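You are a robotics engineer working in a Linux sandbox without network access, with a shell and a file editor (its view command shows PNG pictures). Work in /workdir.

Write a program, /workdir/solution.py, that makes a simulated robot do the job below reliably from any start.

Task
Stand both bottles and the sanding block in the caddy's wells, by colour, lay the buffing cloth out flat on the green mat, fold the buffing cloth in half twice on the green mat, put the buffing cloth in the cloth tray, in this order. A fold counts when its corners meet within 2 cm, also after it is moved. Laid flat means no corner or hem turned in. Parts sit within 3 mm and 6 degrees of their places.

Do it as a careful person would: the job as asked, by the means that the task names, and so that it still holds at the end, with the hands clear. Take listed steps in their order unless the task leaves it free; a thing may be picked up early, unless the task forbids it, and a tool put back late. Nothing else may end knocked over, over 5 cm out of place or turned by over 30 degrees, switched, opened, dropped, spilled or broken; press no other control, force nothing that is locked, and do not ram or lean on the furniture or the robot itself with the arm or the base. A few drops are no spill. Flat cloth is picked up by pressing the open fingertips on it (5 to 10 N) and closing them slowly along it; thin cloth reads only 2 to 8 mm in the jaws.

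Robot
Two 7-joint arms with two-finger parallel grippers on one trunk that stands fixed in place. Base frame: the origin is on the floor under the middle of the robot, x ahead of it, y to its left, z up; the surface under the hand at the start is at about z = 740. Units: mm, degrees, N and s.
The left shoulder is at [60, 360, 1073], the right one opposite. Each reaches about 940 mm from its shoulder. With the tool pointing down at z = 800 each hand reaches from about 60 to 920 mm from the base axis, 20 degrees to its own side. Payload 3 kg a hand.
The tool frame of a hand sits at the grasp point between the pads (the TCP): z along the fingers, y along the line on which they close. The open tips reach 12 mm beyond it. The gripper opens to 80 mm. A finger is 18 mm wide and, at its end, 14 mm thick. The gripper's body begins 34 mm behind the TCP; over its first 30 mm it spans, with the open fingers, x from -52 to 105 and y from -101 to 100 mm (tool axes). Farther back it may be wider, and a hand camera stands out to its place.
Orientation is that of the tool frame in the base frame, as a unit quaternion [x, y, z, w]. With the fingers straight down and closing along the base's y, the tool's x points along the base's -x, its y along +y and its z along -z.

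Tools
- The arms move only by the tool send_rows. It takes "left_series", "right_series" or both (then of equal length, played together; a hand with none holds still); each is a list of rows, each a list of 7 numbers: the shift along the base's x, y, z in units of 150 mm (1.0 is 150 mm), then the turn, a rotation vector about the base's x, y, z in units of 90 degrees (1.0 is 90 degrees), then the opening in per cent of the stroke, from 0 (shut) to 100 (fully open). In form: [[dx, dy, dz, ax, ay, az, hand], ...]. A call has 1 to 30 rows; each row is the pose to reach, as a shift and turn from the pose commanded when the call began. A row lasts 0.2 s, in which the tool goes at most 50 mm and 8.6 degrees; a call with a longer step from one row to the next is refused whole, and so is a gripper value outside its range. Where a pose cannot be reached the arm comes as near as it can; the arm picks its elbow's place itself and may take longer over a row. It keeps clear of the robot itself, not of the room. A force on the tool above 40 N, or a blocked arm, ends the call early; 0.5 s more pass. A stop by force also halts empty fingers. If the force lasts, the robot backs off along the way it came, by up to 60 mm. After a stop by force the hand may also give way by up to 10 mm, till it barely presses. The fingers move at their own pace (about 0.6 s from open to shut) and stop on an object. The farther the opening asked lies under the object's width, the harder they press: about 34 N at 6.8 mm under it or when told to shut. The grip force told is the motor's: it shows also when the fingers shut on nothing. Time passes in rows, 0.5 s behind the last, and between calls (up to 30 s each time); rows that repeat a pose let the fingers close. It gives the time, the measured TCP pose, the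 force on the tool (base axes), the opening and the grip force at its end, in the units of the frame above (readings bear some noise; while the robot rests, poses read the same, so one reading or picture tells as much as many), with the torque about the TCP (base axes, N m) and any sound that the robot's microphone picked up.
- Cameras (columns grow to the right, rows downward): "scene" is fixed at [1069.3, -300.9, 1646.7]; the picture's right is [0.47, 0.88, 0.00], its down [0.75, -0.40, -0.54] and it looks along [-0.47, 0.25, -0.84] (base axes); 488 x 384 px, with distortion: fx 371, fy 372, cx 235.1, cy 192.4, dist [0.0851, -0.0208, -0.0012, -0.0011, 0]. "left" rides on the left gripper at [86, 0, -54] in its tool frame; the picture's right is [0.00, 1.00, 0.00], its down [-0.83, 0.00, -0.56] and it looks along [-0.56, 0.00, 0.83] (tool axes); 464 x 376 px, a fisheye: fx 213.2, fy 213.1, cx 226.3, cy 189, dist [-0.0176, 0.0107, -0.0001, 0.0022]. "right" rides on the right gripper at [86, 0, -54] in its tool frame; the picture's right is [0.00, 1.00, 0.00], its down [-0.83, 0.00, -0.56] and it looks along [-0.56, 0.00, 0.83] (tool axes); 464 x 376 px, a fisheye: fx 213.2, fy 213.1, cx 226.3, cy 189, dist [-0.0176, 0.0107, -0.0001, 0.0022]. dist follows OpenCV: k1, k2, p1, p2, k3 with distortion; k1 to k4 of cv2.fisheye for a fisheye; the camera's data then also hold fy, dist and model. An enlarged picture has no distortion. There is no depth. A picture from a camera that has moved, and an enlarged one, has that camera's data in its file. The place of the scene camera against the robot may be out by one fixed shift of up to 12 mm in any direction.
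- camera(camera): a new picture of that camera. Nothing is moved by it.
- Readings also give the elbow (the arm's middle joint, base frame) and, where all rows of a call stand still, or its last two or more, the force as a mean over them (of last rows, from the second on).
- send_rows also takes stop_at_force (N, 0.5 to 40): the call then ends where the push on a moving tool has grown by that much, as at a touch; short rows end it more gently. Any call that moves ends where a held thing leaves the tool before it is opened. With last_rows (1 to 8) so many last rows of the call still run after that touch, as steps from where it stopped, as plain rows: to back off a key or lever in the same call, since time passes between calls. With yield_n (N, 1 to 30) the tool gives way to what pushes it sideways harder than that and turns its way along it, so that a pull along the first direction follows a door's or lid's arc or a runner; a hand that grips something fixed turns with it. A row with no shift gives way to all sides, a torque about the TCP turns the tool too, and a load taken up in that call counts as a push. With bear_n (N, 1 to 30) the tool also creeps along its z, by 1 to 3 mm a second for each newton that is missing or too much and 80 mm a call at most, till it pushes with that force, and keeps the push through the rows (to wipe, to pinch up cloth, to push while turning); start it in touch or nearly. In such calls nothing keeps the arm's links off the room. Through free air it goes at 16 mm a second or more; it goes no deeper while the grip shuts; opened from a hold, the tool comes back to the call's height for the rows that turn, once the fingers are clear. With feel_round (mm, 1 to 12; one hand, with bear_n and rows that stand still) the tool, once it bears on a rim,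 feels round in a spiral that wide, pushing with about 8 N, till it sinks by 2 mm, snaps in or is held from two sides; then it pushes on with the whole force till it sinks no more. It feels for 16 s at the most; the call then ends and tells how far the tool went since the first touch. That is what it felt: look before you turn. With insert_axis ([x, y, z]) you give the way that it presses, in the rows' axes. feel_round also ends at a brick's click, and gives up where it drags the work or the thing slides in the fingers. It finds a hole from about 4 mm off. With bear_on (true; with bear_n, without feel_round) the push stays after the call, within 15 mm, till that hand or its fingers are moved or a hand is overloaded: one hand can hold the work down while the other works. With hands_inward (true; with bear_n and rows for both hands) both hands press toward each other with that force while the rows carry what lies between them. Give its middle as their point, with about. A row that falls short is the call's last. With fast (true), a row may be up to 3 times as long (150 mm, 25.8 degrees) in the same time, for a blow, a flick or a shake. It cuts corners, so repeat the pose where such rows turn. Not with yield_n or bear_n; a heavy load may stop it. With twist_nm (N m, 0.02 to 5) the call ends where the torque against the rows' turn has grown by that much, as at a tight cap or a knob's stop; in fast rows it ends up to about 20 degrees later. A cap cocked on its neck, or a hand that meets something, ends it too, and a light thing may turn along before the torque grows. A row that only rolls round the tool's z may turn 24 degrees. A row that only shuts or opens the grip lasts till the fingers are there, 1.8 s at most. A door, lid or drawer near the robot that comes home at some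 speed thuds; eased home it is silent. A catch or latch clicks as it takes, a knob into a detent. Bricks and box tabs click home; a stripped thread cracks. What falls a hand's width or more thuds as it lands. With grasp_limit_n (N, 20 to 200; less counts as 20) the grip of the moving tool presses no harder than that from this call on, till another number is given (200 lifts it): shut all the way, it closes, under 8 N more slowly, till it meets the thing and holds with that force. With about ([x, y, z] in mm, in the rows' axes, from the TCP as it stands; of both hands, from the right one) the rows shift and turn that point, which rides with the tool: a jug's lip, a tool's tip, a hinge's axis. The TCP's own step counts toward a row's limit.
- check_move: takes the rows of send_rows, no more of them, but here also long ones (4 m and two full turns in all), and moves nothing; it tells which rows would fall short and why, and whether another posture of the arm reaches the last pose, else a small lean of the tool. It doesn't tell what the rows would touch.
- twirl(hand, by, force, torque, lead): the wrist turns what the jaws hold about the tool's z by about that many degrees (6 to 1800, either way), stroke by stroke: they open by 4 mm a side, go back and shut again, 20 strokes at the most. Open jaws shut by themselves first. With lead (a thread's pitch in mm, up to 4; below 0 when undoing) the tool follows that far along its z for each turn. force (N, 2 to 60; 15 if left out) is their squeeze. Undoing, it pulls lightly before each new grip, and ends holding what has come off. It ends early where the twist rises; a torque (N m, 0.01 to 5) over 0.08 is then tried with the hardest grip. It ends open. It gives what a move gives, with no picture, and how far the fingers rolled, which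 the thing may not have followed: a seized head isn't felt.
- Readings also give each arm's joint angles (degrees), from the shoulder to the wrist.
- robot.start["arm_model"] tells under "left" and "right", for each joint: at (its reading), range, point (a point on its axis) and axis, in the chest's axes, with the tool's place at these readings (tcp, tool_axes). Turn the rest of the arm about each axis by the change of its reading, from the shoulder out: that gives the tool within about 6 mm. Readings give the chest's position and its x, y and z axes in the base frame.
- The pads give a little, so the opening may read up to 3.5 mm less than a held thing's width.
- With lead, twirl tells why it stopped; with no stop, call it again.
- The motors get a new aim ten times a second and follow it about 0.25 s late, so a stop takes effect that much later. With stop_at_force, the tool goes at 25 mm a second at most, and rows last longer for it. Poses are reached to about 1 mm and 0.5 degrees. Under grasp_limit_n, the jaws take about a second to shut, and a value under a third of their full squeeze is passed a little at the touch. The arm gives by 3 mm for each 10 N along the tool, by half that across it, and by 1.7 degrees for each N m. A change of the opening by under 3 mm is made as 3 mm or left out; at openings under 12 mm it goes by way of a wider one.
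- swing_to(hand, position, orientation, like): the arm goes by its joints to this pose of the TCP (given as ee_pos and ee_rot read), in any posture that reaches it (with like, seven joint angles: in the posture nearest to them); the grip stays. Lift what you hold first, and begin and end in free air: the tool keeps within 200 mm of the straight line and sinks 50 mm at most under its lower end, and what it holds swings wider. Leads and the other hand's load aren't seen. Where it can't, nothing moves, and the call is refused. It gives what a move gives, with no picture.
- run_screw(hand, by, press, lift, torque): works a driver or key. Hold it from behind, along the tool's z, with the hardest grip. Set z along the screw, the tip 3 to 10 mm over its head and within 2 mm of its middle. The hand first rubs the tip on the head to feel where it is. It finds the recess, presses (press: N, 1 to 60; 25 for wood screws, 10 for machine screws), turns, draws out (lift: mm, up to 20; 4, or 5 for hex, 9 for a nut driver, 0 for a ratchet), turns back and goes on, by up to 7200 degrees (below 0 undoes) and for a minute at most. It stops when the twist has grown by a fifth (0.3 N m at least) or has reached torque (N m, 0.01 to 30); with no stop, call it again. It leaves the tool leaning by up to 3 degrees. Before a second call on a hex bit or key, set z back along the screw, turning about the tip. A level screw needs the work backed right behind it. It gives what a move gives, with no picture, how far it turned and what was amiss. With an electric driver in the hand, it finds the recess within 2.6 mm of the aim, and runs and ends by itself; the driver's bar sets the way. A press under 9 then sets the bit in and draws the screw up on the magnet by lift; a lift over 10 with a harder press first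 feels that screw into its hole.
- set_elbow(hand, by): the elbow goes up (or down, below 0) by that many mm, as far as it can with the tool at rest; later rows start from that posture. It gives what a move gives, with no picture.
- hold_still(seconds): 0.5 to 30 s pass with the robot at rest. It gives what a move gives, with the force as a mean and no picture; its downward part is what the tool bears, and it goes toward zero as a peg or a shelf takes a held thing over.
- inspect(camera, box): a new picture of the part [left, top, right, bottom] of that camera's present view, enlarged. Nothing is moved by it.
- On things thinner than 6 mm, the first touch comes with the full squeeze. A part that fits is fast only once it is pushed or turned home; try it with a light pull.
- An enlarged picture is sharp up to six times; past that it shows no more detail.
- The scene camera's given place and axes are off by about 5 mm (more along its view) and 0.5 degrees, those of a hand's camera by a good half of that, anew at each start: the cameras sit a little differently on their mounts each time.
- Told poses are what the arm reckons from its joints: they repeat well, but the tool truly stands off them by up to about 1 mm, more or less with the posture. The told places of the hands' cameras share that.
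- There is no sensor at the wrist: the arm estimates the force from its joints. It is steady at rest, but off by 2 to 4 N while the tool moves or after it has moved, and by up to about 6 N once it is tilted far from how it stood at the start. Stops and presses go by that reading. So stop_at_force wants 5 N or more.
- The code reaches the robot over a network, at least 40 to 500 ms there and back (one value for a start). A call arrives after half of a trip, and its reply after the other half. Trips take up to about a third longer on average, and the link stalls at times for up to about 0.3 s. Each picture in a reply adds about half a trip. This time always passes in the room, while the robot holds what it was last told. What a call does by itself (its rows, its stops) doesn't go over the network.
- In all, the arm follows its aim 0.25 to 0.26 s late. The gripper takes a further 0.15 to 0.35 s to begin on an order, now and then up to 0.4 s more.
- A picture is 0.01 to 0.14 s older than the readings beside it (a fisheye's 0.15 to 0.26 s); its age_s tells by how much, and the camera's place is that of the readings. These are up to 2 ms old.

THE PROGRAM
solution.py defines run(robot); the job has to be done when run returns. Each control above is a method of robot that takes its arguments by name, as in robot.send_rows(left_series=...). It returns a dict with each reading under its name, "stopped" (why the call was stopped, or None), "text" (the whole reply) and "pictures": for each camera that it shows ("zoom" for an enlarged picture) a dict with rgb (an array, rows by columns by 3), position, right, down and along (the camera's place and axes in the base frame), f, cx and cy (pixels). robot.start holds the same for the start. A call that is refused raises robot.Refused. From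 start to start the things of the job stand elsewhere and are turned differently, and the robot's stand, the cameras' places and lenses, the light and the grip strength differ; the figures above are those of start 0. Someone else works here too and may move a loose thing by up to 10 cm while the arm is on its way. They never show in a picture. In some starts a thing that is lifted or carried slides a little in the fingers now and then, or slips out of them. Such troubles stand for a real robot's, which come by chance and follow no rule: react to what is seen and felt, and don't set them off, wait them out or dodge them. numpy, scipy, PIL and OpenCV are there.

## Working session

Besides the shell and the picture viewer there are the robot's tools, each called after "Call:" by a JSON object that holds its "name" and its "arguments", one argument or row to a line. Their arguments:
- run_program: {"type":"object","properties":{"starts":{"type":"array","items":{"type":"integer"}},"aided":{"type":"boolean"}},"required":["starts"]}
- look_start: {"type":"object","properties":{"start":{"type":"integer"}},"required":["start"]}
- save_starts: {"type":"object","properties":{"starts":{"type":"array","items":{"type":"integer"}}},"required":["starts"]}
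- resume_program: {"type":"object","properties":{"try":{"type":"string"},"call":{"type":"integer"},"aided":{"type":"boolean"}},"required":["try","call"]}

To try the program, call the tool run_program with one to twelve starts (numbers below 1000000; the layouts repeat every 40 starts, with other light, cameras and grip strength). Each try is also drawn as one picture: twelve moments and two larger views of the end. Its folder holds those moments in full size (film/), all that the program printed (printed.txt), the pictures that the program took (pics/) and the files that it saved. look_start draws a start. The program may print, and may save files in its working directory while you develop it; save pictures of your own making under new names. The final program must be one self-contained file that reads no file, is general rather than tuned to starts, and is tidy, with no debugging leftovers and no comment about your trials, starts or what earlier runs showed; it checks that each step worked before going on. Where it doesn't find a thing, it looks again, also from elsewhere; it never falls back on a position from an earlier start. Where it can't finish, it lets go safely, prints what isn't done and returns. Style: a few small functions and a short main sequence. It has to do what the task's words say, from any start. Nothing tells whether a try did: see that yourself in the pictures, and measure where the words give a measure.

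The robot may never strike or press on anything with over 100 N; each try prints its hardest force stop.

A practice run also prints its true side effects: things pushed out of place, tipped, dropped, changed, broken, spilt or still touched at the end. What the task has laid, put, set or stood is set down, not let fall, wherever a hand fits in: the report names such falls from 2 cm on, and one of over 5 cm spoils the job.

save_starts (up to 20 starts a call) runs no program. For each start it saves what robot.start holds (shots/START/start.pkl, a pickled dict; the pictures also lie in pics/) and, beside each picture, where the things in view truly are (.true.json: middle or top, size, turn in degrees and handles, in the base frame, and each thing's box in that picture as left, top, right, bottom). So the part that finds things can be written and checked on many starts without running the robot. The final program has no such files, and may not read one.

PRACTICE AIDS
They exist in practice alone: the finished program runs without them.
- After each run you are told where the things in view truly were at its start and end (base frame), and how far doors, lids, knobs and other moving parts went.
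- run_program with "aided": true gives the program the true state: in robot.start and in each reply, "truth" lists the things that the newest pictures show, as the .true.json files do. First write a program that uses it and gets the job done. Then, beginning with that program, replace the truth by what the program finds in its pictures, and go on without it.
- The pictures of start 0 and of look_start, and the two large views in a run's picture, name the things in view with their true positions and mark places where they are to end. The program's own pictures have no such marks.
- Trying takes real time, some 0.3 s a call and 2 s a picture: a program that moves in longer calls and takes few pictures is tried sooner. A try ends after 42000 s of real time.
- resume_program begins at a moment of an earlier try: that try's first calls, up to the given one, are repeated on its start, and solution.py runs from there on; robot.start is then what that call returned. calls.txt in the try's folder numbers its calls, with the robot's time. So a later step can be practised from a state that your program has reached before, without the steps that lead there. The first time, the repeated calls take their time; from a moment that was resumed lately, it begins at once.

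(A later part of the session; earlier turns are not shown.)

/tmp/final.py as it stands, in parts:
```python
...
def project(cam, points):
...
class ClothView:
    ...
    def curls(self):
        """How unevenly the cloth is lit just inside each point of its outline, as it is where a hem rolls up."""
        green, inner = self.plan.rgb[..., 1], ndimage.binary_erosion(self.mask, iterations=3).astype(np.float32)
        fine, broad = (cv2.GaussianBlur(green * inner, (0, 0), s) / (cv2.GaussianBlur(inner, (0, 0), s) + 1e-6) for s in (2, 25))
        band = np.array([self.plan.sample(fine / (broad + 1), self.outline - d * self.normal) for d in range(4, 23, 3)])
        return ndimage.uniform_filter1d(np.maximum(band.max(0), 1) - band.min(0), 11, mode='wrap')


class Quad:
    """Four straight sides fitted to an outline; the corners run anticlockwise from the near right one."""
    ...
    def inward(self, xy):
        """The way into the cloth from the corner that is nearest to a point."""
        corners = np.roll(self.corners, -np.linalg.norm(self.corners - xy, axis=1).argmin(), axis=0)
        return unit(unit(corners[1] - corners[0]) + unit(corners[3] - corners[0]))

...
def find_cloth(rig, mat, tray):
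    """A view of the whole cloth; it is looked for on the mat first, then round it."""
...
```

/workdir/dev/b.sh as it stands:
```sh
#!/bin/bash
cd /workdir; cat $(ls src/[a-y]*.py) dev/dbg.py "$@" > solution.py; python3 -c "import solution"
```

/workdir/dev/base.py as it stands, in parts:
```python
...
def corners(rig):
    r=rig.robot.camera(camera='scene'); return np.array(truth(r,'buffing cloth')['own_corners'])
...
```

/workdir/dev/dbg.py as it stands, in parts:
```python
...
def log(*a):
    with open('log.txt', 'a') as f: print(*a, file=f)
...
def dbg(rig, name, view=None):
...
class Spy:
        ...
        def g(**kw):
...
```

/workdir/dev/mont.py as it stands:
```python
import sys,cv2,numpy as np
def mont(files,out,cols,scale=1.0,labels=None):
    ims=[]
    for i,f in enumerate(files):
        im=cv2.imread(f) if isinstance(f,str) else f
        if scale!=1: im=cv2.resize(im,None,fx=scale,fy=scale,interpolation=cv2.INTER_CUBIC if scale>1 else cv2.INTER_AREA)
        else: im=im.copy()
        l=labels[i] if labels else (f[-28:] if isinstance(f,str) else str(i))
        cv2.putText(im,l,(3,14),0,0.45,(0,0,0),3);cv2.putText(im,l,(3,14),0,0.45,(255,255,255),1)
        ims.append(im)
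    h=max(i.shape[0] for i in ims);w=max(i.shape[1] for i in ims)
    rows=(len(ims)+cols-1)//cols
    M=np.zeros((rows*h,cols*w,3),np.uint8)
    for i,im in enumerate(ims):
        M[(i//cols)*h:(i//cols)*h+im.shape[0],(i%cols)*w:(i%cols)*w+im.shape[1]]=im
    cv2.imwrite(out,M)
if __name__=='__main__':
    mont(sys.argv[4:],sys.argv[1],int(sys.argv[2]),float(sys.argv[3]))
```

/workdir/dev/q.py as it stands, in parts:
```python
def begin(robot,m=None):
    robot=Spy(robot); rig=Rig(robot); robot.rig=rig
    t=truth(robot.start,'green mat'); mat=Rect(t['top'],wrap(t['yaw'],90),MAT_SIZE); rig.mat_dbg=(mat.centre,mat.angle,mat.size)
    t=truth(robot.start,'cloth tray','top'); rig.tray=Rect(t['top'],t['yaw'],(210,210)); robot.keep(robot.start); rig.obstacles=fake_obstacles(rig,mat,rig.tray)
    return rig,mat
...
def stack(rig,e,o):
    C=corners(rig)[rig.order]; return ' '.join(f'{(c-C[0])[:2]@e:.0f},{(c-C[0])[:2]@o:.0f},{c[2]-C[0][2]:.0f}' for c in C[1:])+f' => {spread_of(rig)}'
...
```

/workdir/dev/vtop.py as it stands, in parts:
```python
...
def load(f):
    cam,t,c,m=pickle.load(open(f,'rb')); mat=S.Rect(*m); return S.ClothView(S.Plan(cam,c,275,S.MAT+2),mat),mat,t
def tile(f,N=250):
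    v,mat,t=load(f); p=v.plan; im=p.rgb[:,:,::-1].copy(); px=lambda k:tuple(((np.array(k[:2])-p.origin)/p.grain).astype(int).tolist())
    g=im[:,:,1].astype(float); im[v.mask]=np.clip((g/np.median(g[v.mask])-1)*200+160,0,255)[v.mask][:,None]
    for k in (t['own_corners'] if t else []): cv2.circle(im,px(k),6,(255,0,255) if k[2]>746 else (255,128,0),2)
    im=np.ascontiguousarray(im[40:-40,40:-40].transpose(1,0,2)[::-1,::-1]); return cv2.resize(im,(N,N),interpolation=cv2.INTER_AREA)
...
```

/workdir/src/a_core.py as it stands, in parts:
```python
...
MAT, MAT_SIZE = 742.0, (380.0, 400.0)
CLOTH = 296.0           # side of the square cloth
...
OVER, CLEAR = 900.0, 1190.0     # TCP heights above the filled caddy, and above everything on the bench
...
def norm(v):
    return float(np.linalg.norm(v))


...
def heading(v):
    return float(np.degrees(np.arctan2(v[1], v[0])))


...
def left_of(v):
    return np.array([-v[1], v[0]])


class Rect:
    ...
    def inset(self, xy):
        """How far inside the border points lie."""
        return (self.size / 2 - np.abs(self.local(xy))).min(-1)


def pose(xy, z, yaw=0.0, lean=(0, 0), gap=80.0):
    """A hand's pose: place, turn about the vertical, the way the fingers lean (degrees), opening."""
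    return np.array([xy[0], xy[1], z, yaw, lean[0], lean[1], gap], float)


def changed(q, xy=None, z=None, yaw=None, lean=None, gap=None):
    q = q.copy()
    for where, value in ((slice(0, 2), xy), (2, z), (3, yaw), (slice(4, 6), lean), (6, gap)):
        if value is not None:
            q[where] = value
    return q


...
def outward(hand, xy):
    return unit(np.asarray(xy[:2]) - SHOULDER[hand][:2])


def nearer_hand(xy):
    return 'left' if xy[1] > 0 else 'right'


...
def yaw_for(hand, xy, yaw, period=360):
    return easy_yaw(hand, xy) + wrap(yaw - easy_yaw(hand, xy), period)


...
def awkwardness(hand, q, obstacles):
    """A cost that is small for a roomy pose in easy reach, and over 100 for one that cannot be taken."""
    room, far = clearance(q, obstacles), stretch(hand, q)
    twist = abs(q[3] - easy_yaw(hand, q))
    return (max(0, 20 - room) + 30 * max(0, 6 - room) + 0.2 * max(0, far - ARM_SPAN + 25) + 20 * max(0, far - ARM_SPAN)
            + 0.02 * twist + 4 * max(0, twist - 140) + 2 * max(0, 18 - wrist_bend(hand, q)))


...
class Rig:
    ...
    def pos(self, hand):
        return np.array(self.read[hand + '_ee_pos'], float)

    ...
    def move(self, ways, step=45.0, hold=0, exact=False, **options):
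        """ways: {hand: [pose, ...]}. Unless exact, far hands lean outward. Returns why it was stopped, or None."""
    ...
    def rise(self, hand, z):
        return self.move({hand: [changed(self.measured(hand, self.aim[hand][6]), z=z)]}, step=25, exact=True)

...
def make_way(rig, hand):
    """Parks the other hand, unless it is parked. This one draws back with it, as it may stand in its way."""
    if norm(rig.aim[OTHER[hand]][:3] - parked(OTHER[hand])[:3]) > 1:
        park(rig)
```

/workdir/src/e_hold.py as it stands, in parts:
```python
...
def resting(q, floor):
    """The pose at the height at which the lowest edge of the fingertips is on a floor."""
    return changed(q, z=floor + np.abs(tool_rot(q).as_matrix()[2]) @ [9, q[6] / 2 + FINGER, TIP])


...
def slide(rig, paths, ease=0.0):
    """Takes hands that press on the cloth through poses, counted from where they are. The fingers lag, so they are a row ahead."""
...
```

```bash
cd /workdir; cat > /tmp/a.py <<'EOF'
import sys;sys.path.insert(0,'dev')
from vtop import *
R=pickle.load(open('/tmp/Y.pkl','rb')); ims=[];L=[]
def st(d,k): return ('UNDER' if d['z'][k]<1.5 else 'OVER') if d['dout'][k]>4.5 and d['off'][k]>11 else 'up' if d['z'][k]>=4 else 'ok'
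for r in R:
    for d in r:
        s=[st(d,k) for k in range(4)]
        if d['act']=='SQ' and 'UNDER' in s:
            run,n=d['f'].split('/')[1:]; call=re.search(n[:-4]+r' t \S+ call (\d+)',open(f'runs/{run}/log.txt').read())[1]
            ims.append(tile(d['f'],250)); L.append(f"{run[:3]}_{run[9:]} @{call} "+','.join(f"{d['blunt'][k]:.0f}" for k in range(4) if s[k]=='UNDER'))
mont(ims[:18],'dev/m1.png',6,1,L[:18])
EOF
rm -f dev/m1.png; python3 /tmp/a.py
```

```text
(no output)
```

View /workdir/dev/m1.png

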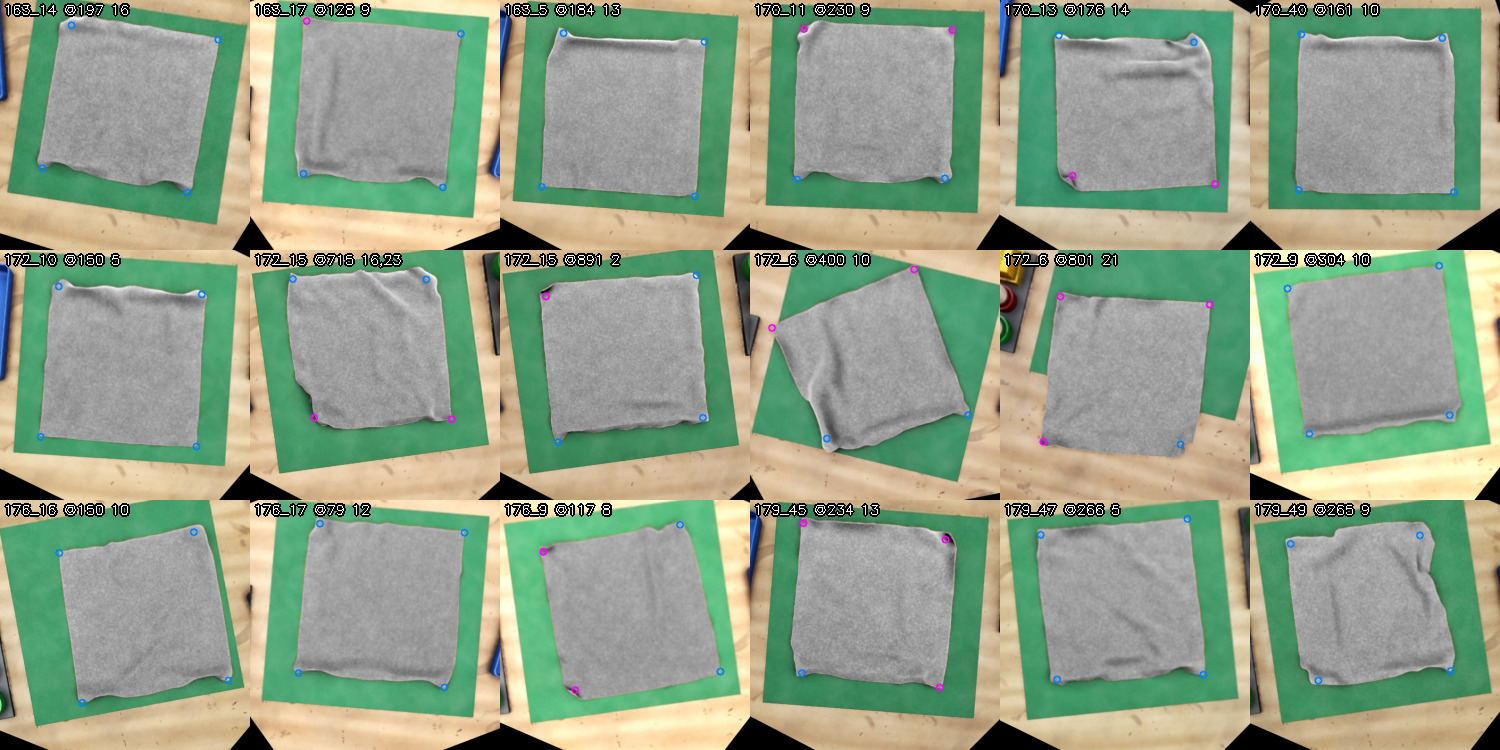

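```bash
cd /workdir; python3 - <<'EOF'
import sys; sys.path.insert(0,'dev'); from ed import *
fn('e_hold','nudge','''
def nudge(rig, xy, inward, shift, floor, shares=(0, 1)):
    """Slides what lies at a point along under the shut fingertips, through these shares of a shift."""
    shift = shift * min(1, 35 / norm(shift))
    options = [(awkwardness(h, q, rig.obstacles) + tilt + turn % 180 / 9 + 9 * (h != nearer_hand(xy)), h, q)
               for h in HANDS for turn in range(0, 360, 90) for tilt in (0, 15, 30)
               for q in [resting(pose(xy, 0, yaw_for(h, xy, heading(inward) + turn), tilt * outward(h, xy), 0), floor)]]
    cost, hand, q = min(options, key=lambda o: o[0] + 0.02 * abs(o[2][3] - rig.aim[o[1]][3]))
    if cost > 250:
        return
    make_way(rig, hand)
    if not (rig.move({hand: [changed(rig.aim[hand], z=max(rig.aim[hand][2], OVER)), changed(q, z=OVER)]})
            or rig.move({hand: [changed(q, z=q[2] + 30), changed(q, z=q[2] + 9)]}, step=30, hold=1, exact=True)):
        f0 = rig.read[hand + '_ft_force'][2]  # DBG
        rig.move({hand: [changed(q, z=q[2] + 1)]}, step=0.9, exact=True, stop_at_force=5)
        log('  nudge', shift.round(), round(rig.pos(hand)[2] - q[2], 1), f0, rig.read[hand + '_ft_force'][2])
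        slide(rig, {hand: [changed(q, xy=xy + t * shift) for ends in itertools.pairwise(shares)
                           for t in np.linspace(*ends, 4 + int(norm(shift) / 4))]}, -1)
    rig.rise(hand, floor + 80)
    rig.aim[hand][6] = 80
''')
EOF
cat > dev/w2.py <<'EOF'
def rep(rig,mat,name):
    v=find_cloth(rig,mat,rig.tray); dbg(rig,'top',v); q=Quad(v.outline); C=corners(rig); K=np.array([q.corners[np.linalg.norm(q.corners-c[:2],axis=1).argmin()] for c in C])
    B=[np.linalg.norm(v.outline-k,axis=1).min() for k in K]
    print(name,' | '.join(f'b{b:.0f} off{norm(k-c[:2]):.0f} z{c[2]-743:.0f}' for b,k,c in zip(B,K,C)),round(v.area/CLOTH**2,3)); return q,K,B
def run(robot):
    rig,mat=begin(robot)
    for i in range(2):
        q,K,B=rep(rig,mat,i)
        for c,b in zip(K,B):
            if b>8: w=q.inward(c); nudge(rig,c+(b+9)*w,w,(2*b+8)*w,MAT,(0,1,0))
    rep(rig,mat,'end')
EOF
dev/b.sh dev/q.py dev/w2.py
```

```text
(no output)
```

Call:
{"name": "resume_program", "arguments": {
  "try": "176_start17",
  "call": 79,
  "aided": true
}}

```text
start 17: the program ran to its end; ended at 247 s after 25 calls; force stops 1, the hardest at 50 N; side effects: none; picture: runs/183_start17/film.png
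truly, at the start (base frame, mm): polish bottle middle [415.0, 230.0, 790.0], turned 165.0 degrees; sealant bottle middle [756.0, 223.0, 786.0], turned -2.0 degrees; sanding block middle [703.0, 303.0, 763.0], turned -20.0 degrees; buffing cloth middle [708.0, -158.0, 763.0], its own corners [[641.0, -127.0, 743.0], [624.0, -213.0, 756.0], [750.0, -129.0, 743.0], [723.0, -56.0, 744.0]], 23% lying open; green mat top [688.0, -132.0, 742.0], turned -95.0 degrees; cloth tray top [635.0, -473.0, 744.0], turned -107.0 degrees; cloth tray middle [635.0, -473.0, 752.0], turned -107.0 degrees; polishing caddy middle [640.0, 143.0, 754.0], turned -5.0 degrees; red test lead middle [641.0, 414.0, 742.0]; red plug middle [757.0, 379.0, 746.0], turned -95.0 degrees; red plug middle [761.0, 429.0, 746.0], turned -95.0 degrees; blue test lead middle [648.0, 513.0, 742.0]; right lamp cluster middle [860.0, 441.0, 804.0], turned -95.0 degrees
truly, at the end (base frame, mm): polish bottle middle [415.0, 230.0, 790.0], turned 165.0 degrees; sealant bottle middle [756.0, 223.0, 786.0], turned -2.0 degrees; sanding block middle [703.0, 303.0, 763.0], turned -20.0 degrees; buffing cloth middle [696.0, -142.0, 744.0], its own corners [[568.0, 15.0, 743.0], [538.0, -270.0, 743.0], [831.0, -298.0, 743.0], [850.0, -17.0, 743.0]], 96% lying open; green mat top [688.0, -132.0, 742.0], turned -95.0 degrees; cloth tray top [635.0, -473.0, 744.0], turned -107.0 degrees
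0 b2 off5 z0 | b12 off21 z0 | b2 off6 z0 | b12 off17 z0 0.956
1 b2 off4 z0 | b8 off9 z0 | b2 off5 z0 | b11 off21 z0 0.972
end b3 off4 z0 | b8 off9 z0 | b3 off6 z0 | b8 off7 z0 0.963
```

```bash
cd /workdir; grep -B2 -A2 'STOP.*40\|STOP.*above\|STOP.*exceed' runs/183_start17/log.txt | cut -c1-200 | head; cat > dev/x5.py <<'EOF'
import sys;sys.path.insert(0,'dev')
from vtop import *
from multiprocessing import Pool
from scipy import ndimage
def st(d,k): return ('UNDER' if d['z'][k]<1.5 else 'OVER') if d['dout'][k]>4.5 and d['off'][k]>11 else 'up' if d['z'][k]>=4 else 'ok'
def one(d):
    v,mat,t=load(d['f']); q=S.Quad(v.outline); out=[]; cu=v.curls()
    for k,c in enumerate(d['C']):
        K=q.corners[np.linalg.norm(q.corners-c[:2],axis=1).argmin()]; w=q.inward(K); P=v.plan.points[v.mask.ravel(),:2]-K; P=P[np.linalg.norm(P,axis=1)<70]
        if not len(P): continue
        a=P@w; a-=a.min(); near=[x for x in v.corners if S.norm(x.tip-K)<30]; i=np.linalg.norm(v.outline-K,axis=1)<d['blunt'][k]+14
        p=v.plan; g=np.stack(np.mgrid[-8:42:0.5,-25:25:0.5],-1); xy=K+g[...,:1]*w+g[...,1:]*S.left_of(w); uv=S.project(p.cam,np.c_[xy.reshape(-1,2),np.full(10000,744)]).astype(np.float32).reshape(100,100,2)
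        out.append(dict(s=st(d,k),b=d['blunt'][k],fill=(a<10).sum(),sharp=min([x.sharpness for x in near]+[150]),curl=cu[i].max(),im=cv2.remap(p.cam['rgb'],uv,None,1)[...,::-1],f=d['f'],off=d['off'][k],z=d['z'][k],inset=mat.inset(K),k=k))
    return out
if __name__=='__main__':
    R=pickle.load(open('/tmp/Y.pkl','rb')); O=sum(Pool(2).map(one,sum(R,[])),[]); pickle.dump(O,open('/tmp/Z.pkl','wb'))
    O=[o for o in O if o['inset']>4]
    for key in('b','fill','sharp','curl'):
        print(key,{s:np.percentile([o[key] for o in O if o['s']==s],[5,25,50,75,95]).round(2 if key=='curl' else 0).tolist() for s in('ok','up','UNDER','OVER')})
EOF
python3 dev/x5.py
```

```text
b {'ok': [1.0, 3.0, 4.0, 6.0, 9.0], 'up': [0.0, 2.0, 4.0, 6.0, 11.0], 'UNDER': [4.0, 10.0, 13.0, 16.0, 31.0], 'OVER': [2.0, 6.0, 8.0, 14.0, 28.0]}
fill {'ok': [136.0, 147.0, 162.0, 178.0, 225.0], 'up': [112.0, 128.0, 142.0, 161.0, 198.0], 'UNDER': [146.0, 222.0, 285.0, 340.0, 535.0], 'OVER': [134.0, 155.0, 192.0, 285.0, 532.0]}
sharp {'ok': [97.0, 103.0, 109.0, 113.0, 122.0], 'up': [84.0, 92.0, 97.0, 105.0, 115.0], 'UNDER': [97.0, 116.0, 121.0, 135.0, 150.0], 'OVER': [90.0, 97.0, 111.0, 134.0, 150.0]}
curl {'ok': [0.03, 0.05, 0.07, 0.13, 0.23], 'up': [0.05, 0.09, 0.14, 0.2, 0.39], 'UNDER': [0.06, 0.08, 0.1, 0.15, 0.32], 'OVER': [0.13, 0.21, 0.3, 0.46, 0.68]}
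```

```bash
cd /workdir; grep -E 'STOP|nudge' runs/183_start17/log.txt | cut -c1-190; python3 - <<'EOF'
import pickle,numpy as np,sys,cv2
sys.path.insert(0,'dev'); from mont import mont
O=[o for o in pickle.load(open('/tmp/Z.pkl','rb')) if o['inset']>4]
for w in (0,0.04,0.08,0.15):
  for q in (98,):
    sc=lambda o:o['b']+w*(o['fill']-160); th=np.percentile([sc(o) for o in O if o['s']=='ok'],q)
    print(w,round(th,1),{s:round(float(np.mean([sc(o)>th for o in O if o['s']==s])),2) for s in('ok','up','UNDER','OVER')})
sc=lambda o:o['b']+0.06*(o['fill']-160)
def uniq(L):
    seen=set(); return [o for o in L if (o['f'][:17],o['k']) not in seen and not seen.add((o['f'][:17],o['k']))]
L=uniq([o for o in O if o['s']=='ok' and sc(o)>12])[:12]+uniq([o for o in O if o['s']=='UNDER' and sc(o)<14])[:12]+uniq([o for o in O if o['s']=='UNDER' and sc(o)>14])[:12]
mont([o['im'] for o in L],'dev/m1.png',12,1.2,[f"{o['s'][0]} {o['b']:.0f} {o['fill']} {o['off']:.0f}" for o in L])
EOF
```

```text
  STOP call 9 stopped in row 9 (right hand): the force on the tool changed by as much as was asked; the commanded pose now lies on the row's line, as far along as the tool got
  nudge [24. 21.] 2.4 0.8 3.2
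  STOP call 10 stopped in row 7 (right hand): the force on the tool passed its limit at 50 N (the readings are from after the stop); the commanded pose is now the measured one
  STOP call 14 stopped in row 8 (right hand): the force on the tool changed by as much as was asked; the commanded pose now lies on the row's line, as far along as the tool got
  nudge [-24. -20.] 6.0 1.4 0.3
  STOP call 21 stopped in row 11 (right hand): the force on the tool changed by as much as was asked; the commanded pose now lies on the row's line, as far along as the tool got
  nudge [-23. -19.] 2.2 -0.2 1.5
0 11.6 {'ok': 0.02, 'up': 0.04, 'UNDER': 0.66, 'OVER': 0.29}
0.04 13.8 {'ok': 0.02, 'up': 0.03, 'UNDER': 0.74, 'OVER': 0.34}
0.08 17.1 {'ok': 0.02, 'up': 0.02, 'UNDER': 0.73, 'OVER': 0.39}
0.15 22.9 {'ok': 0.02, 'up': 0.02, 'UNDER': 0.7, 'OVER': 0.4}
```

View /workdir/dev/m1.png

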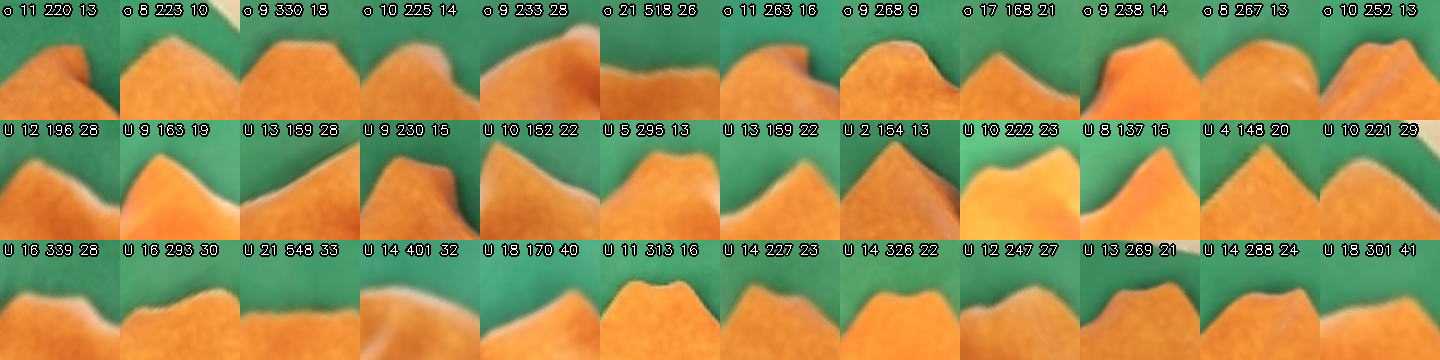

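```bash
cd /workdir; sed -i 's/c+(b+9)\*w,w,(2\*b+8)\*w/c+(b+24)*w,w,(2*b+10)*w/' dev/w2.py; dev/b.sh dev/q.py dev/w2.py
```

```text
(no output)
```

Call:
{"name": "resume_program", "arguments": {
  "try": "176_start17",
  "call": 79,
  "aided": true
}}

```text
start 17: the program ran to its end; ended at 240 s after 24 calls; force stops 1, the hardest at 57 N; side effects: none; picture: runs/184_start17/film.png
truly, at the start (base frame, mm): polish bottle middle [415.0, 230.0, 790.0], turned 165.0 degrees; sealant bottle middle [756.0, 223.0, 786.0], turned -2.0 degrees; sanding block middle [703.0, 303.0, 763.0], turned -20.0 degrees; buffing cloth middle [708.0, -158.0, 763.0], its own corners [[641.0, -127.0, 743.0], [624.0, -213.0, 756.0], [750.0, -129.0, 743.0], [723.0, -56.0, 744.0]], 23% lying open; green mat top [688.0, -132.0, 742.0], turned -95.0 degrees; cloth tray top [635.0, -473.0, 744.0], turned -107.0 degrees; cloth tray middle [635.0, -473.0, 752.0], turned -107.0 degrees; polishing caddy middle [640.0, 143.0, 754.0], turned -5.0 degrees; red test lead middle [641.0, 414.0, 742.0]; red plug middle [757.0, 379.0, 746.0], turned -95.0 degrees; red plug middle [761.0, 429.0, 746.0], turned -95.0 degrees; blue test lead middle [648.0, 513.0, 742.0]; right lamp cluster middle [860.0, 441.0, 804.0], turned -95.0 degrees
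truly, at the end (base frame, mm): polish bottle middle [415.0, 230.0, 790.0], turned 165.0 degrees; sealant bottle middle [756.0, 223.0, 786.0], turned -2.0 degrees; sanding block middle [703.0, 303.0, 763.0], turned -20.0 degrees; buffing cloth middle [695.0, -142.0, 744.0], its own corners [[567.0, 14.0, 743.0], [536.0, -271.0, 743.0], [831.0, -298.0, 743.0], [828.0, -38.0, 743.0]], 95% lying open; green mat top [688.0, -132.0, 742.0], turned -95.0 degrees; cloth tray top [635.0, -473.0, 744.0], turned -107.0 degrees
0 b2 off5 z0 | b12 off21 z0 | b3 off6 z0 | b11 off18 z0 0.955
1 b1 off5 z0 | b7 off10 z0 | b3 off6 z0 | b18 off32 z0 0.959
end b1 off5 z0 | b7 off10 z0 | b4 off7 z0 | b20 off34 z0 0.952
```

```bash
cd /workdir; grep -E 'STOP|nudge' runs/184_start17/log.txt | cut -c1-120 | grep -v 'changed by'; echo; grep -B3 -h 'passed its limit' runs/179_*/log.txt runs/172_*/log.txt runs/176_*/log.txt | grep -vE 'changed by|^--' | awk '/passed its/{print p, "=>", $6, $(NF-14), $(NF-15), $(NF-16)} {p=substr($0,1,44)}' | head -40; cat runs/179_*/log.txt runs/172_*/log.txt runs/176_*/log.txt | grep -c '  nudge'
```

```text
  nudge [25. 22.] 2.1 0.7 3.7
  STOP call 9 stopped in row 4 (right hand): the force on the tool passed its limit at 57 N (the readings are from after
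  nudge [-25. -21.] 1.9 1.5 3.9
  nudge [-27. -23.] 2.1 0.7 3.2

  pressed [(1.3, 7.5, -0.01)] => row (the N 45
  level right 0.06 => row (the N 54
  pressed [(1.3, 5.8, -0.18)] => row (the N 49
  pressed [(1.4, 5.2, -0.37)] => row (the N 54
settle left [14.9, -33.7, -18.4, 131.8, -10. => row (the N 40
  depth old 38.0 => row (the N 59
  pressed [(1.8, 1.9, 0.24)] => row (the N 53
  smooth left [782. 106.] 1 => row (the N 61
  level right -0.22 => row (the N 72
  level right 0.32 => row (the N 47
  level right -0.18 => row (the N 54
  level right 0.23 => row (the N 49
  level right 0.19 => row (the N 56
  level right 0.0 => row (the N 46
  level right 0.07 => row (the N 55
  depth old 38.0 => row (the N 48
  pressed [(0.4, 5.9, -0.32)] => row (the N 40
  depth old 38.0 => row (the N 48
settle right [42.2, 45.8, 12.0, 78.6, -33.9, => row the after from
  call 992 right hand out of reach, approach => hand): (the N 59
  STOP call 993 stopped (left hand): the for => 85.5, (the N 59
  call 998 left hand out of reach, approache => hand): the after from
  STOP call 999 stopped (left hand): the for => 105.3, the after from
RESULT shape [155. 159.] 19 14 call 1000 => row the after from
  call 1007 left hand out of reach, approach => row the after from
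RESULT square -0,16,10 -2,-5,9 -20,-19,7 =40 => row the after from
  STOP call 1013 stopped in row 2 (left hand => 120.9, the after from
RESULT think 49/49 et11 es10 eh13 eb12 => row the after from
  STOP call 1015 stopped in row 3 (right han => row the after from
RESULT think 49/49 et8 es10 eh15 eb15 => row the after from
  STOP call 1024 stopped in row 6 (right han => row the after from
RESULT think 63/63 et13 es38 eh25 eb13 => row the after from
  STOP call 1034 stopped in row 3 (left hand => row the after from
settle right [38.3, 38.5, 19.1, 89.4, -40.3, => row the after from
  pressed [(-0.3, 7.2, -0.06)] => row (the N 40
  -> slant 274w192 [585.  94.] 158 90 [-158. => row (the N 49
283
```

```bash
cd /workdir; grep -l 'call 993 stopped' runs/17*/log.txt; f=$(grep -l 'call 993 stopped (left' runs/17*/log.txt); grep -E 'call (98[5-9]|99[0-3])|settle' $f | tail -8 | cut -c1-330; grep -B12 'call 992' $f | cut -c1-150 | head -14;  grep -h -A1 'settle left \[14.9, -33.7' runs/17*/log.txt | cut -c1-300
```

```text
runs/172_start8/log.txt
  STOP call 993 stopped (left hand): the force on the tool passed its limit at 59 N (the readings are from after the stop); the commanded pose is now the measured one
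settle right [42.1, 42.6, 10.6, 85.5, -36.4, 36.5, 68.1] -> [40.7, 39.6, 9.5, 89.6, -33.4, 36.8, 60.2] 1.3 stopped (left hand): the force on the tool passed its limit at 59 N (the readings are from after the stop); the commanded pose is now the measured one
settle left [-54.3, 78.6, 92.8, 105.3, -69.0, 92.6, -36.6] -> [-43.3, 68.6, 79.4, 93.2, -50.3, 100.8, -39.0] 1.8 stopped (left hand): the force on the tool passed its limit at 50 N (the readings are from after the stop) (hand on the other arm); the commanded pose is now the measured one
settle left [-54.4, 59.7, 82.8, 107.2, -50.3, 88.3, -9.4] -> [-54.4, 59.7, 82.8, 107.2, -50.3, 88.3, -9.4] 0.0 None
settle left [-65.5, 54.7, 86.5, 120.9, -53.3, 77.3, 1.1] -> [-65.5, 54.7, 86.5, 120.9, -53.3, 77.3, 1.1] 0.0 stopped in row 2 (left hand): the force on the tool passed its limit at 56 N (the readings are from after the stop) (hand on the other arm); the commanded pose is now the measured one
settle left [-55.3, 44.5, 81.4, 110.4, -41.4, 80.4, 29.2] -> [39.8, 13.5, -28.4, 113.3, 6.4, 66.9, -4.8] 4.0 None
settle left [-45.8, 17.1, 62.7, 118.0, -15.3, 67.3, 11.2] -> [7.5, 8.2, 6.3, 118.7, -1.1, 65.1, 0.7] 2.5 None
settle left [-102.6, -22.2, 110.7, 117.1, 21.2, 69.1, -15.6] -> [9.7, 8.3, 3.3, 118.4, -0.5, 65.4, 0.4] 4.1 None
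RESULT shut 2,16,8 -276,-7,5 -267,-17,4
d64_up call 984 [3.0, 1.4] [[690.0, 133.0, 850.0], [592.0, 116.0, 848.0]] [[551, 252, 743], [585, 114, 837], [573, 108, 843], [535, 252, 751]]
RESULT up 2,16,8 -146,-2,100 -141,-15,94
RESULT fold2 right 303 1.4 3.0 30 @ 985
RESULT dropped 1,16,10 -3,-5,9 -22,-17,7
  smooth left [556. 236.] 1
  call 989 right hand out of reach, approached as far as the arm can: row 2 (row 2: the arm would meet the other arm; short by 36.0 mm and 0.0 degrees
settle right [42.2, 45.8, 12.0, 78.6, -33.9, 44.4, 63.8] -> [42.2, 45.8, 12.0, 78.6, -33.9, 44.4, 63.8] 0.0 None
  STOP call 990 stopped in row 13 (left hand): the force on the tool passed its limit at 46 N (the readings are from after the stop) (hand on the othe
  call 990 left hand out of reach, approached as far as the arm can: row 13 (row 13: the arm would meet the other arm; short by 7.0 mm and 10.0 degree
  call 991 left hand out of reach, approached as far as the arm can: row 4 (row 4: the arm would meet the other arm; short by 12.0 mm and 0.0 degrees)
  smooth left [579. 238.] 1
  call 992 right hand out of reach, approached as far as the arm can: row 1 (row 1: the arm would meet the other arm; short by 42.0 mm and 4.0 degrees
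settle left [14.9, -33.7, -18.4, 131.8, -10.3, 80.5, 1.0] -> [-9.6, -31.7, 0.7, 132.1, 0.3, 79.5, -9.2] 1.5 None
  STOP call 522 stopped in row 7 (left hand): the force on the tool passed its limit at 40 N (the readings are from after the stop); the commanded pose is now the measured one
```

```bash
cd /workdir; cat > /tmp/a.py <<'EOF'
import sys;sys.path.insert(0,'dev')
from vtop import *
O=[]
for n in (163,170,172,179):
  for d in sorted(glob.glob(f'runs/{n}_*')):
    L=open(d+'/log.txt').read()
    for m in re.finditer(r'(d\d+_shut) call.*\nRESULT shut (.*)\n(?:.*\n){0,3}?(d\d+_up) call \d+ .*\nRESULT up (.*)\n(?:.*\n){0,3}?RESULT fold2 \w+ \d+ (\S+) (\S+)(?:.*\n)*?RESULT square (\S+ \S+ \S+)',L):
        P=lambda s:np.array([eval(x) for x in s.split()]); u=P(m[4]); sq=P(m[7]); A=re.findall(r'RESULT stripA (\S+)',L[:m.start()])
        O.append((float(m[5]),float(m[6]),A[-1] if A else '',(u[2]-u[1]).tolist(),sq[2].tolist(),sq[1].tolist(),d,m[1],m[3]))
O.sort()
for o in O: print(o[6][5:8]+'_'+o[6][14:],*o[:2],o[2],*(','.join(map(str,x)) for x in o[3:6]))
bad=[o for o in O if S.norm(o[4])>60]; good=[o for o in O if S.norm(o[4])<24][:12-len(bad)]
mont([cv2.resize(cv2.imread(f'{o[6]}/{o[8]}.png'),(250,220)) for o in bad+good],'dev/m1.png',6,1,[f'{o[0]} {S.norm(o[4]):.0f}' for o in bad+good])
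EOF
rm -f dev/m1.png; python3 /tmp/a.py
```

```text
172_8 1.4 3.0 9,15,-8 5,-13,-6 -20,-19,7 -2,-5,9
179_47 1.9 11.2 25,2,-9 -68,-85,-89 -154,-83,29 -57,-7,19
170_44 2.0 2.6 -18,13,6 -20,-26,-46 -59,-29,6 -9,-2,7
179_52 2.3 3.4 -3,10,-2 -24,-109,-88 -127,-102,17 -73,-20,7
179_42 2.4 2.4 10,1,2 -8,5,-5 -16,-6,11 -6,-6,2
170_19 2.4 11.3 11,-1,5 -19,-35,-18 -7,-15,20 2,-9,17
163_1 2.5 2.2 8,1,1 -2,-1,-2 4,-8,6 13,-6,2
170_18 2.5 2.7 14,1,5 -7,-7,1 -13,2,7 -11,6,2
170_9 2.5 2.9 16,5,-1 -2,-15,-15 -10,-22,21 5,-11,8
179_57 2.6 2.5 7,8,0 2,-10,-6 -12,-11,9 -5,-2,12
163_17 2.6 2.7 12,7,-1 -4,-14,6 -9,2,22 -3,20,3
172_9 2.6 2.7 8,1,9 -17,-12,-22 -17,-6,24 3,-8,6
179_50 2.6 2.9 10,-1,11 -18,-11,-26 -16,-8,26 -1,-3,3
170_11 2.6 2.9 8,1,8 -9,2,-6 -6,-21,20 9,-18,10
172_44 2.6 3.5 -16,19,-1 -4,-25,2 -14,-20,6 -2,1,4
163_2 2.6 3.6 7,4,2 -2,-1,0 1,-6,13 9,-1,7
170_40 2.6 3.8 13,-4,2 -1,-4,-9 -7,-6,6 5,-9,6
163_4 2.6 11.5 2,4,2 -76,-82,-107 -143,-97,14 -51,-12,13
163_16 2.7 2.7 8,3,-1 0,2,-5 -5,12,8 10,8,6
172_10 2.7 3.0 14,6,-10 4,2,12 -8,-10,0 3,-21,13
170_3 2.7 3.0 9,-0,7 -16,13,-11 -10,4,7 0,2,0
179_81 2.7 3.1 6,0,2 -9,-16,-5 1,-18,21 9,-15,11
179_51 2.7 3.5 14,3,-2 -2,1,3 -6,-17,9 1,-15,11
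170_10 2.7 3.8 11,2,8 -14,-19,-18 -18,-17,31 -5,-5,9
163_0 2.7 3.8 14,7,1 -3,1,-1 -11,16,15 34,14,5
163_14 2.8 2.5 4,-1,-1 -6,-13,3 -6,-8,5 4,7,2
170_7 2.8 3.1 7,1,1 -8,0,-5 -3,-7,9 5,-5,5
163_15 2.8 3.6 7,1,4 -22,-9,-6 11,-12,20 26,-13,0
170_41 2.9 2.5 14,-1,1 -2,3,-3 -17,-18,8 -6,-13,7
172_2 2.9 2.6 8,4,3 -4,2,-9 -9,0,8 -4,12,0
172_13 2.9 2.9 12,3,2 -6,2,-17 -7,-1,6 3,1,2
179_45 2.9 3.4 10,2,3 0,-1,-2 -14,-13,20 -8,-13,20
179_43 3.0 2.7 16,14,10 -19,-35,-9 -38,-18,27 -15,12,8
172_10 3.0 3.2 9,2,-2 -2,-7,-4 24,-18,9 26,-17,8
163_5 3.0 4.6 35,4,0 -3,-12,22 -9,-12,21 -31,-2,16
163_12 3.1 2.1 10,1,4 -10,-14,3 -16,5,23 -12,22,0
172_17 3.2 2.9 12,-14,-1 -13,-5,-7 -20,2,8 -10,-20,5
172_15 3.2 10.0 13,-10,2 -5,-16,-6 -10,-13,20 -2,-12,16
179_80 3.2 11.6 12,8,-8 1,-8,1 -8,-6,8 -1,3,6
172_11 9.3 3.5 11,5,6 8,-7,-13 -10,-7,4 -4,10,-2
```

View /workdir/dev/m1.png

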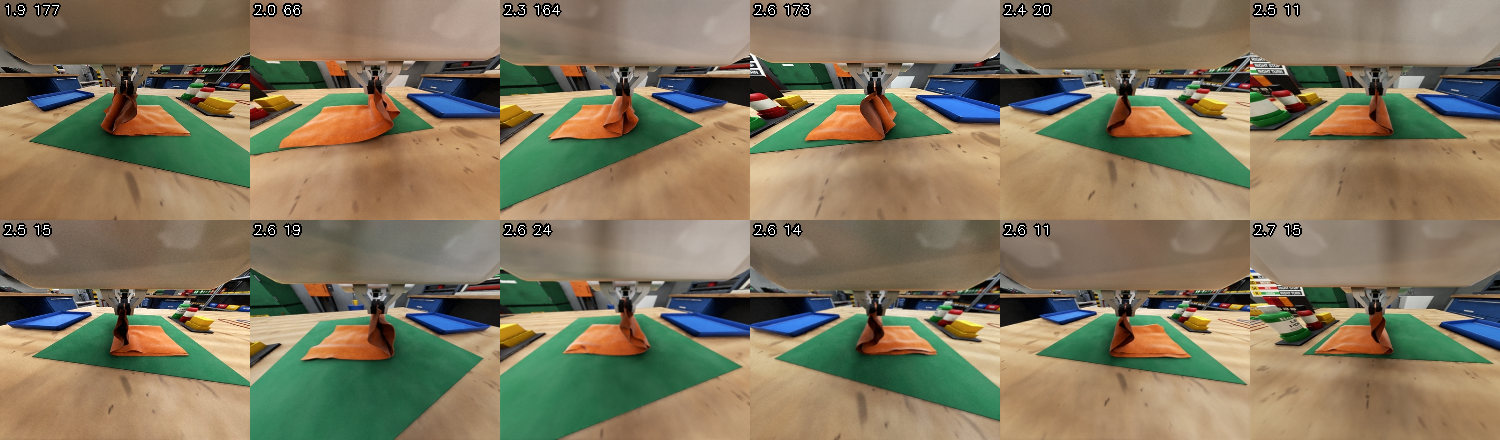

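```bash
cd /workdir; head -30 dev/seq.py | cut -c1-200; for f in v1 v2 v3; do echo "# $f"; cat dev/$f.py | cut -c1-220 | head -24; done; grep -B3 'RESULT shut' runs/179_start{47,52,42}/log.txt runs/170_start44/log.txt runs/172_start8/log.txt runs/163_start4/log.txt| grep '  shut'
```

```text
import sys,pickle,glob,numpy as np
def sequences(pat='runs/1[567]*_start*'):
    out=[]
    for d in sorted(glob.glob(pat)):
        cur=None
        for f in sorted(glob.glob(d+'/c[0-9]*_*.pkl')):
            p=pickle.load(open(f,'rb')); p['f']=f; k=f.split('_')[-1][:-4]
            if 'cams' not in p or 'ids' not in p: break
            if k=='strip': k='B' if p['ids'][0]==p['order'][0] else 'A'
            if cur is None or k=='A' and (cur['B'] or cur['square']): cur=dict(A=[],B=[],square=[],tray=[]); out.append(cur)
            cur[k].append(p)
    return out
def eo(p,v): v=np.asarray(v); return np.stack([v[...,:2]@p['e'],v[...,:2]@p['o'],v[...,2]],-1)
def T(p): return p['C'][list(p['order'])][::-1]
# v1
from u9 import *
trial(eval(sys.argv[1]))
R=[p for s in F for k in ('square','tray') for p in s[k]]
for p in R: p['b']=np.median(spread(p['G'])); p['t']=spread(T(p)); p['ok']=np.mean(spread(p['G'])<20)
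for a,b in ((0.95,1.1),(0.85,0.95),(0.7,0.85),(0.5,0.7),(0.2,0.5),(0,0.2)): print(a,sorted(round(p['t']) for p in R if a<=p['ok']<b)[:30])
def show(p):
    out=[]
    for v in p['V']:
        im=v['rgb'][:,:,::-1].copy()
        for r in (v['top'],v['rim']):
            k=np.flatnonzero(np.isfinite(r))[::3]; im[(2*r[k]+170).astype(int),k]=255
        cols=((255,0,255),(255,128,0),(0,255,255),(0,0,255))
        for q,col in zip(seem(v['leye'],p['true']),cols): cv2.circle(im,(int(2*q[0]+110),int(2*q[1]+170)),2,col,-1)
        for q,col in zip(seem(v['leye'],local(p,p['G'].mean(0))),cols): cv2.drawMarker(im,(int(2*q[0]+110),int(2*q[1]+170)),col,0,9)
        out.append(im[50:230,20:200])
    im=np.hstack(out); cv2.putText(im,p['f'][5:-4].replace('start','')+' %.0f~%.0f fit %.1f'%(p['t'],p['b'],p['fit']),(2,12),0,0.4,(0,0,0)); return im
B=[p for p in R if p['t']-p['b']>4 and p['b']<24]; print(len(B))
sheet([show(p) for p in B[-20:]],4)
# v2
from u9 import *
trial(dict(reach=28,bias=0.8))
def blunt(p):
    v=p['V'][1]; r=v['top']; i=np.clip(ndimage.gaussian_filter1d(r,16).argmax(),40,179); return (r[i-36]+r[i+36])/2+18-r[i], np.ptp(r[i-40:i+41]+abs(np.arange(-40,41))/2), (p['V'][0]['top']-r)[i-40:i+41].max()/0.53
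for s in F:
    o=s['A'][0]['f'][5:].split('/')[0].replace('start','').ljust(7)
    for k in 'AB': p=s[k][-1]; o+=' %s%d %2.0f %2.0f %2.0f e%2.0f|'%(k,len(s[k]),*blunt(p),norm(p['top']-p['true'][0]))
    for k in ('square','tray'):
        if s[k]: p=s[k][-1]; o+=' t%3.0f~%2.0f %.2f b%2.0f %2.0f h%2.0f e%2.0f s%.2f f%.1f|'%(spread(T(p)),np.median(spread(p['G'])),np.mean(spread(p['G'])<20),*blunt(p),norm(p['top']-p['true'][0]),p['sure'][1],p['fit'])
    print(o)
# v3
import sys;sys.path.insert(0,'dev')
from seq import *
import re
Q=pickle.load(open('dev/Q2.pkl','rb'))
for s in Q:
    if not(s['A'] and s['B'] and s['square']) or int(s['A'][0]['f'][5:8])<156: continue
    f=s['A'][0]['f']; d=f.rsplit('/',1)[0]; n=int(f.rsplit('/c',1)[1][:3]); O=list(s['A'][0]['order'])[::-1]
    L=[l for l in open(d+'/log.txt') if re.match(r'd\d+_top',l) and int(l[1:l.index('_')])<n]
    if not L: continue
    C=np.array(eval(re.search(r'\[\[.*\]\]',L[-1]).group(0)))[O]
    z=lambda X:' '.join('%2.0f'%v for v in X[:,2]-743)
    print(d[5:].replace('start','').ljust(7),'flat',z(C),'| strip',z(T(s['B'][-1])),'| sq',z(T(s['square'][0])),'| end',z(T((s['square']+s['tray'])[-1])-(2 if s['tray'] else 0)))
runs/179_start47/log.txt-  shut [11.2] call 529
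runs/179_start47/log.txt-  shut [1.9] call 532
runs/179_start52/log.txt-  shut [3.6] call 667
runs/179_start52/log.txt-  shut [2.9] call 670
runs/179_start42/log.txt-  shut [8.8] call 372
runs/179_start42/log.txt-  shut [2.4] call 375
runs/170_start44/log.txt-  shut [7.5] call 375
runs/170_start44/log.txt-  shut [2.0] call 378
runs/172_start8/log.txt-  shut [3.0] call 978
runs/172_start8/log.txt-  shut [1.4] call 981
runs/163_start4/log.txt-  shut [11.5] call 261
runs/163_start4/log.txt-  shut [2.6] call 264
```

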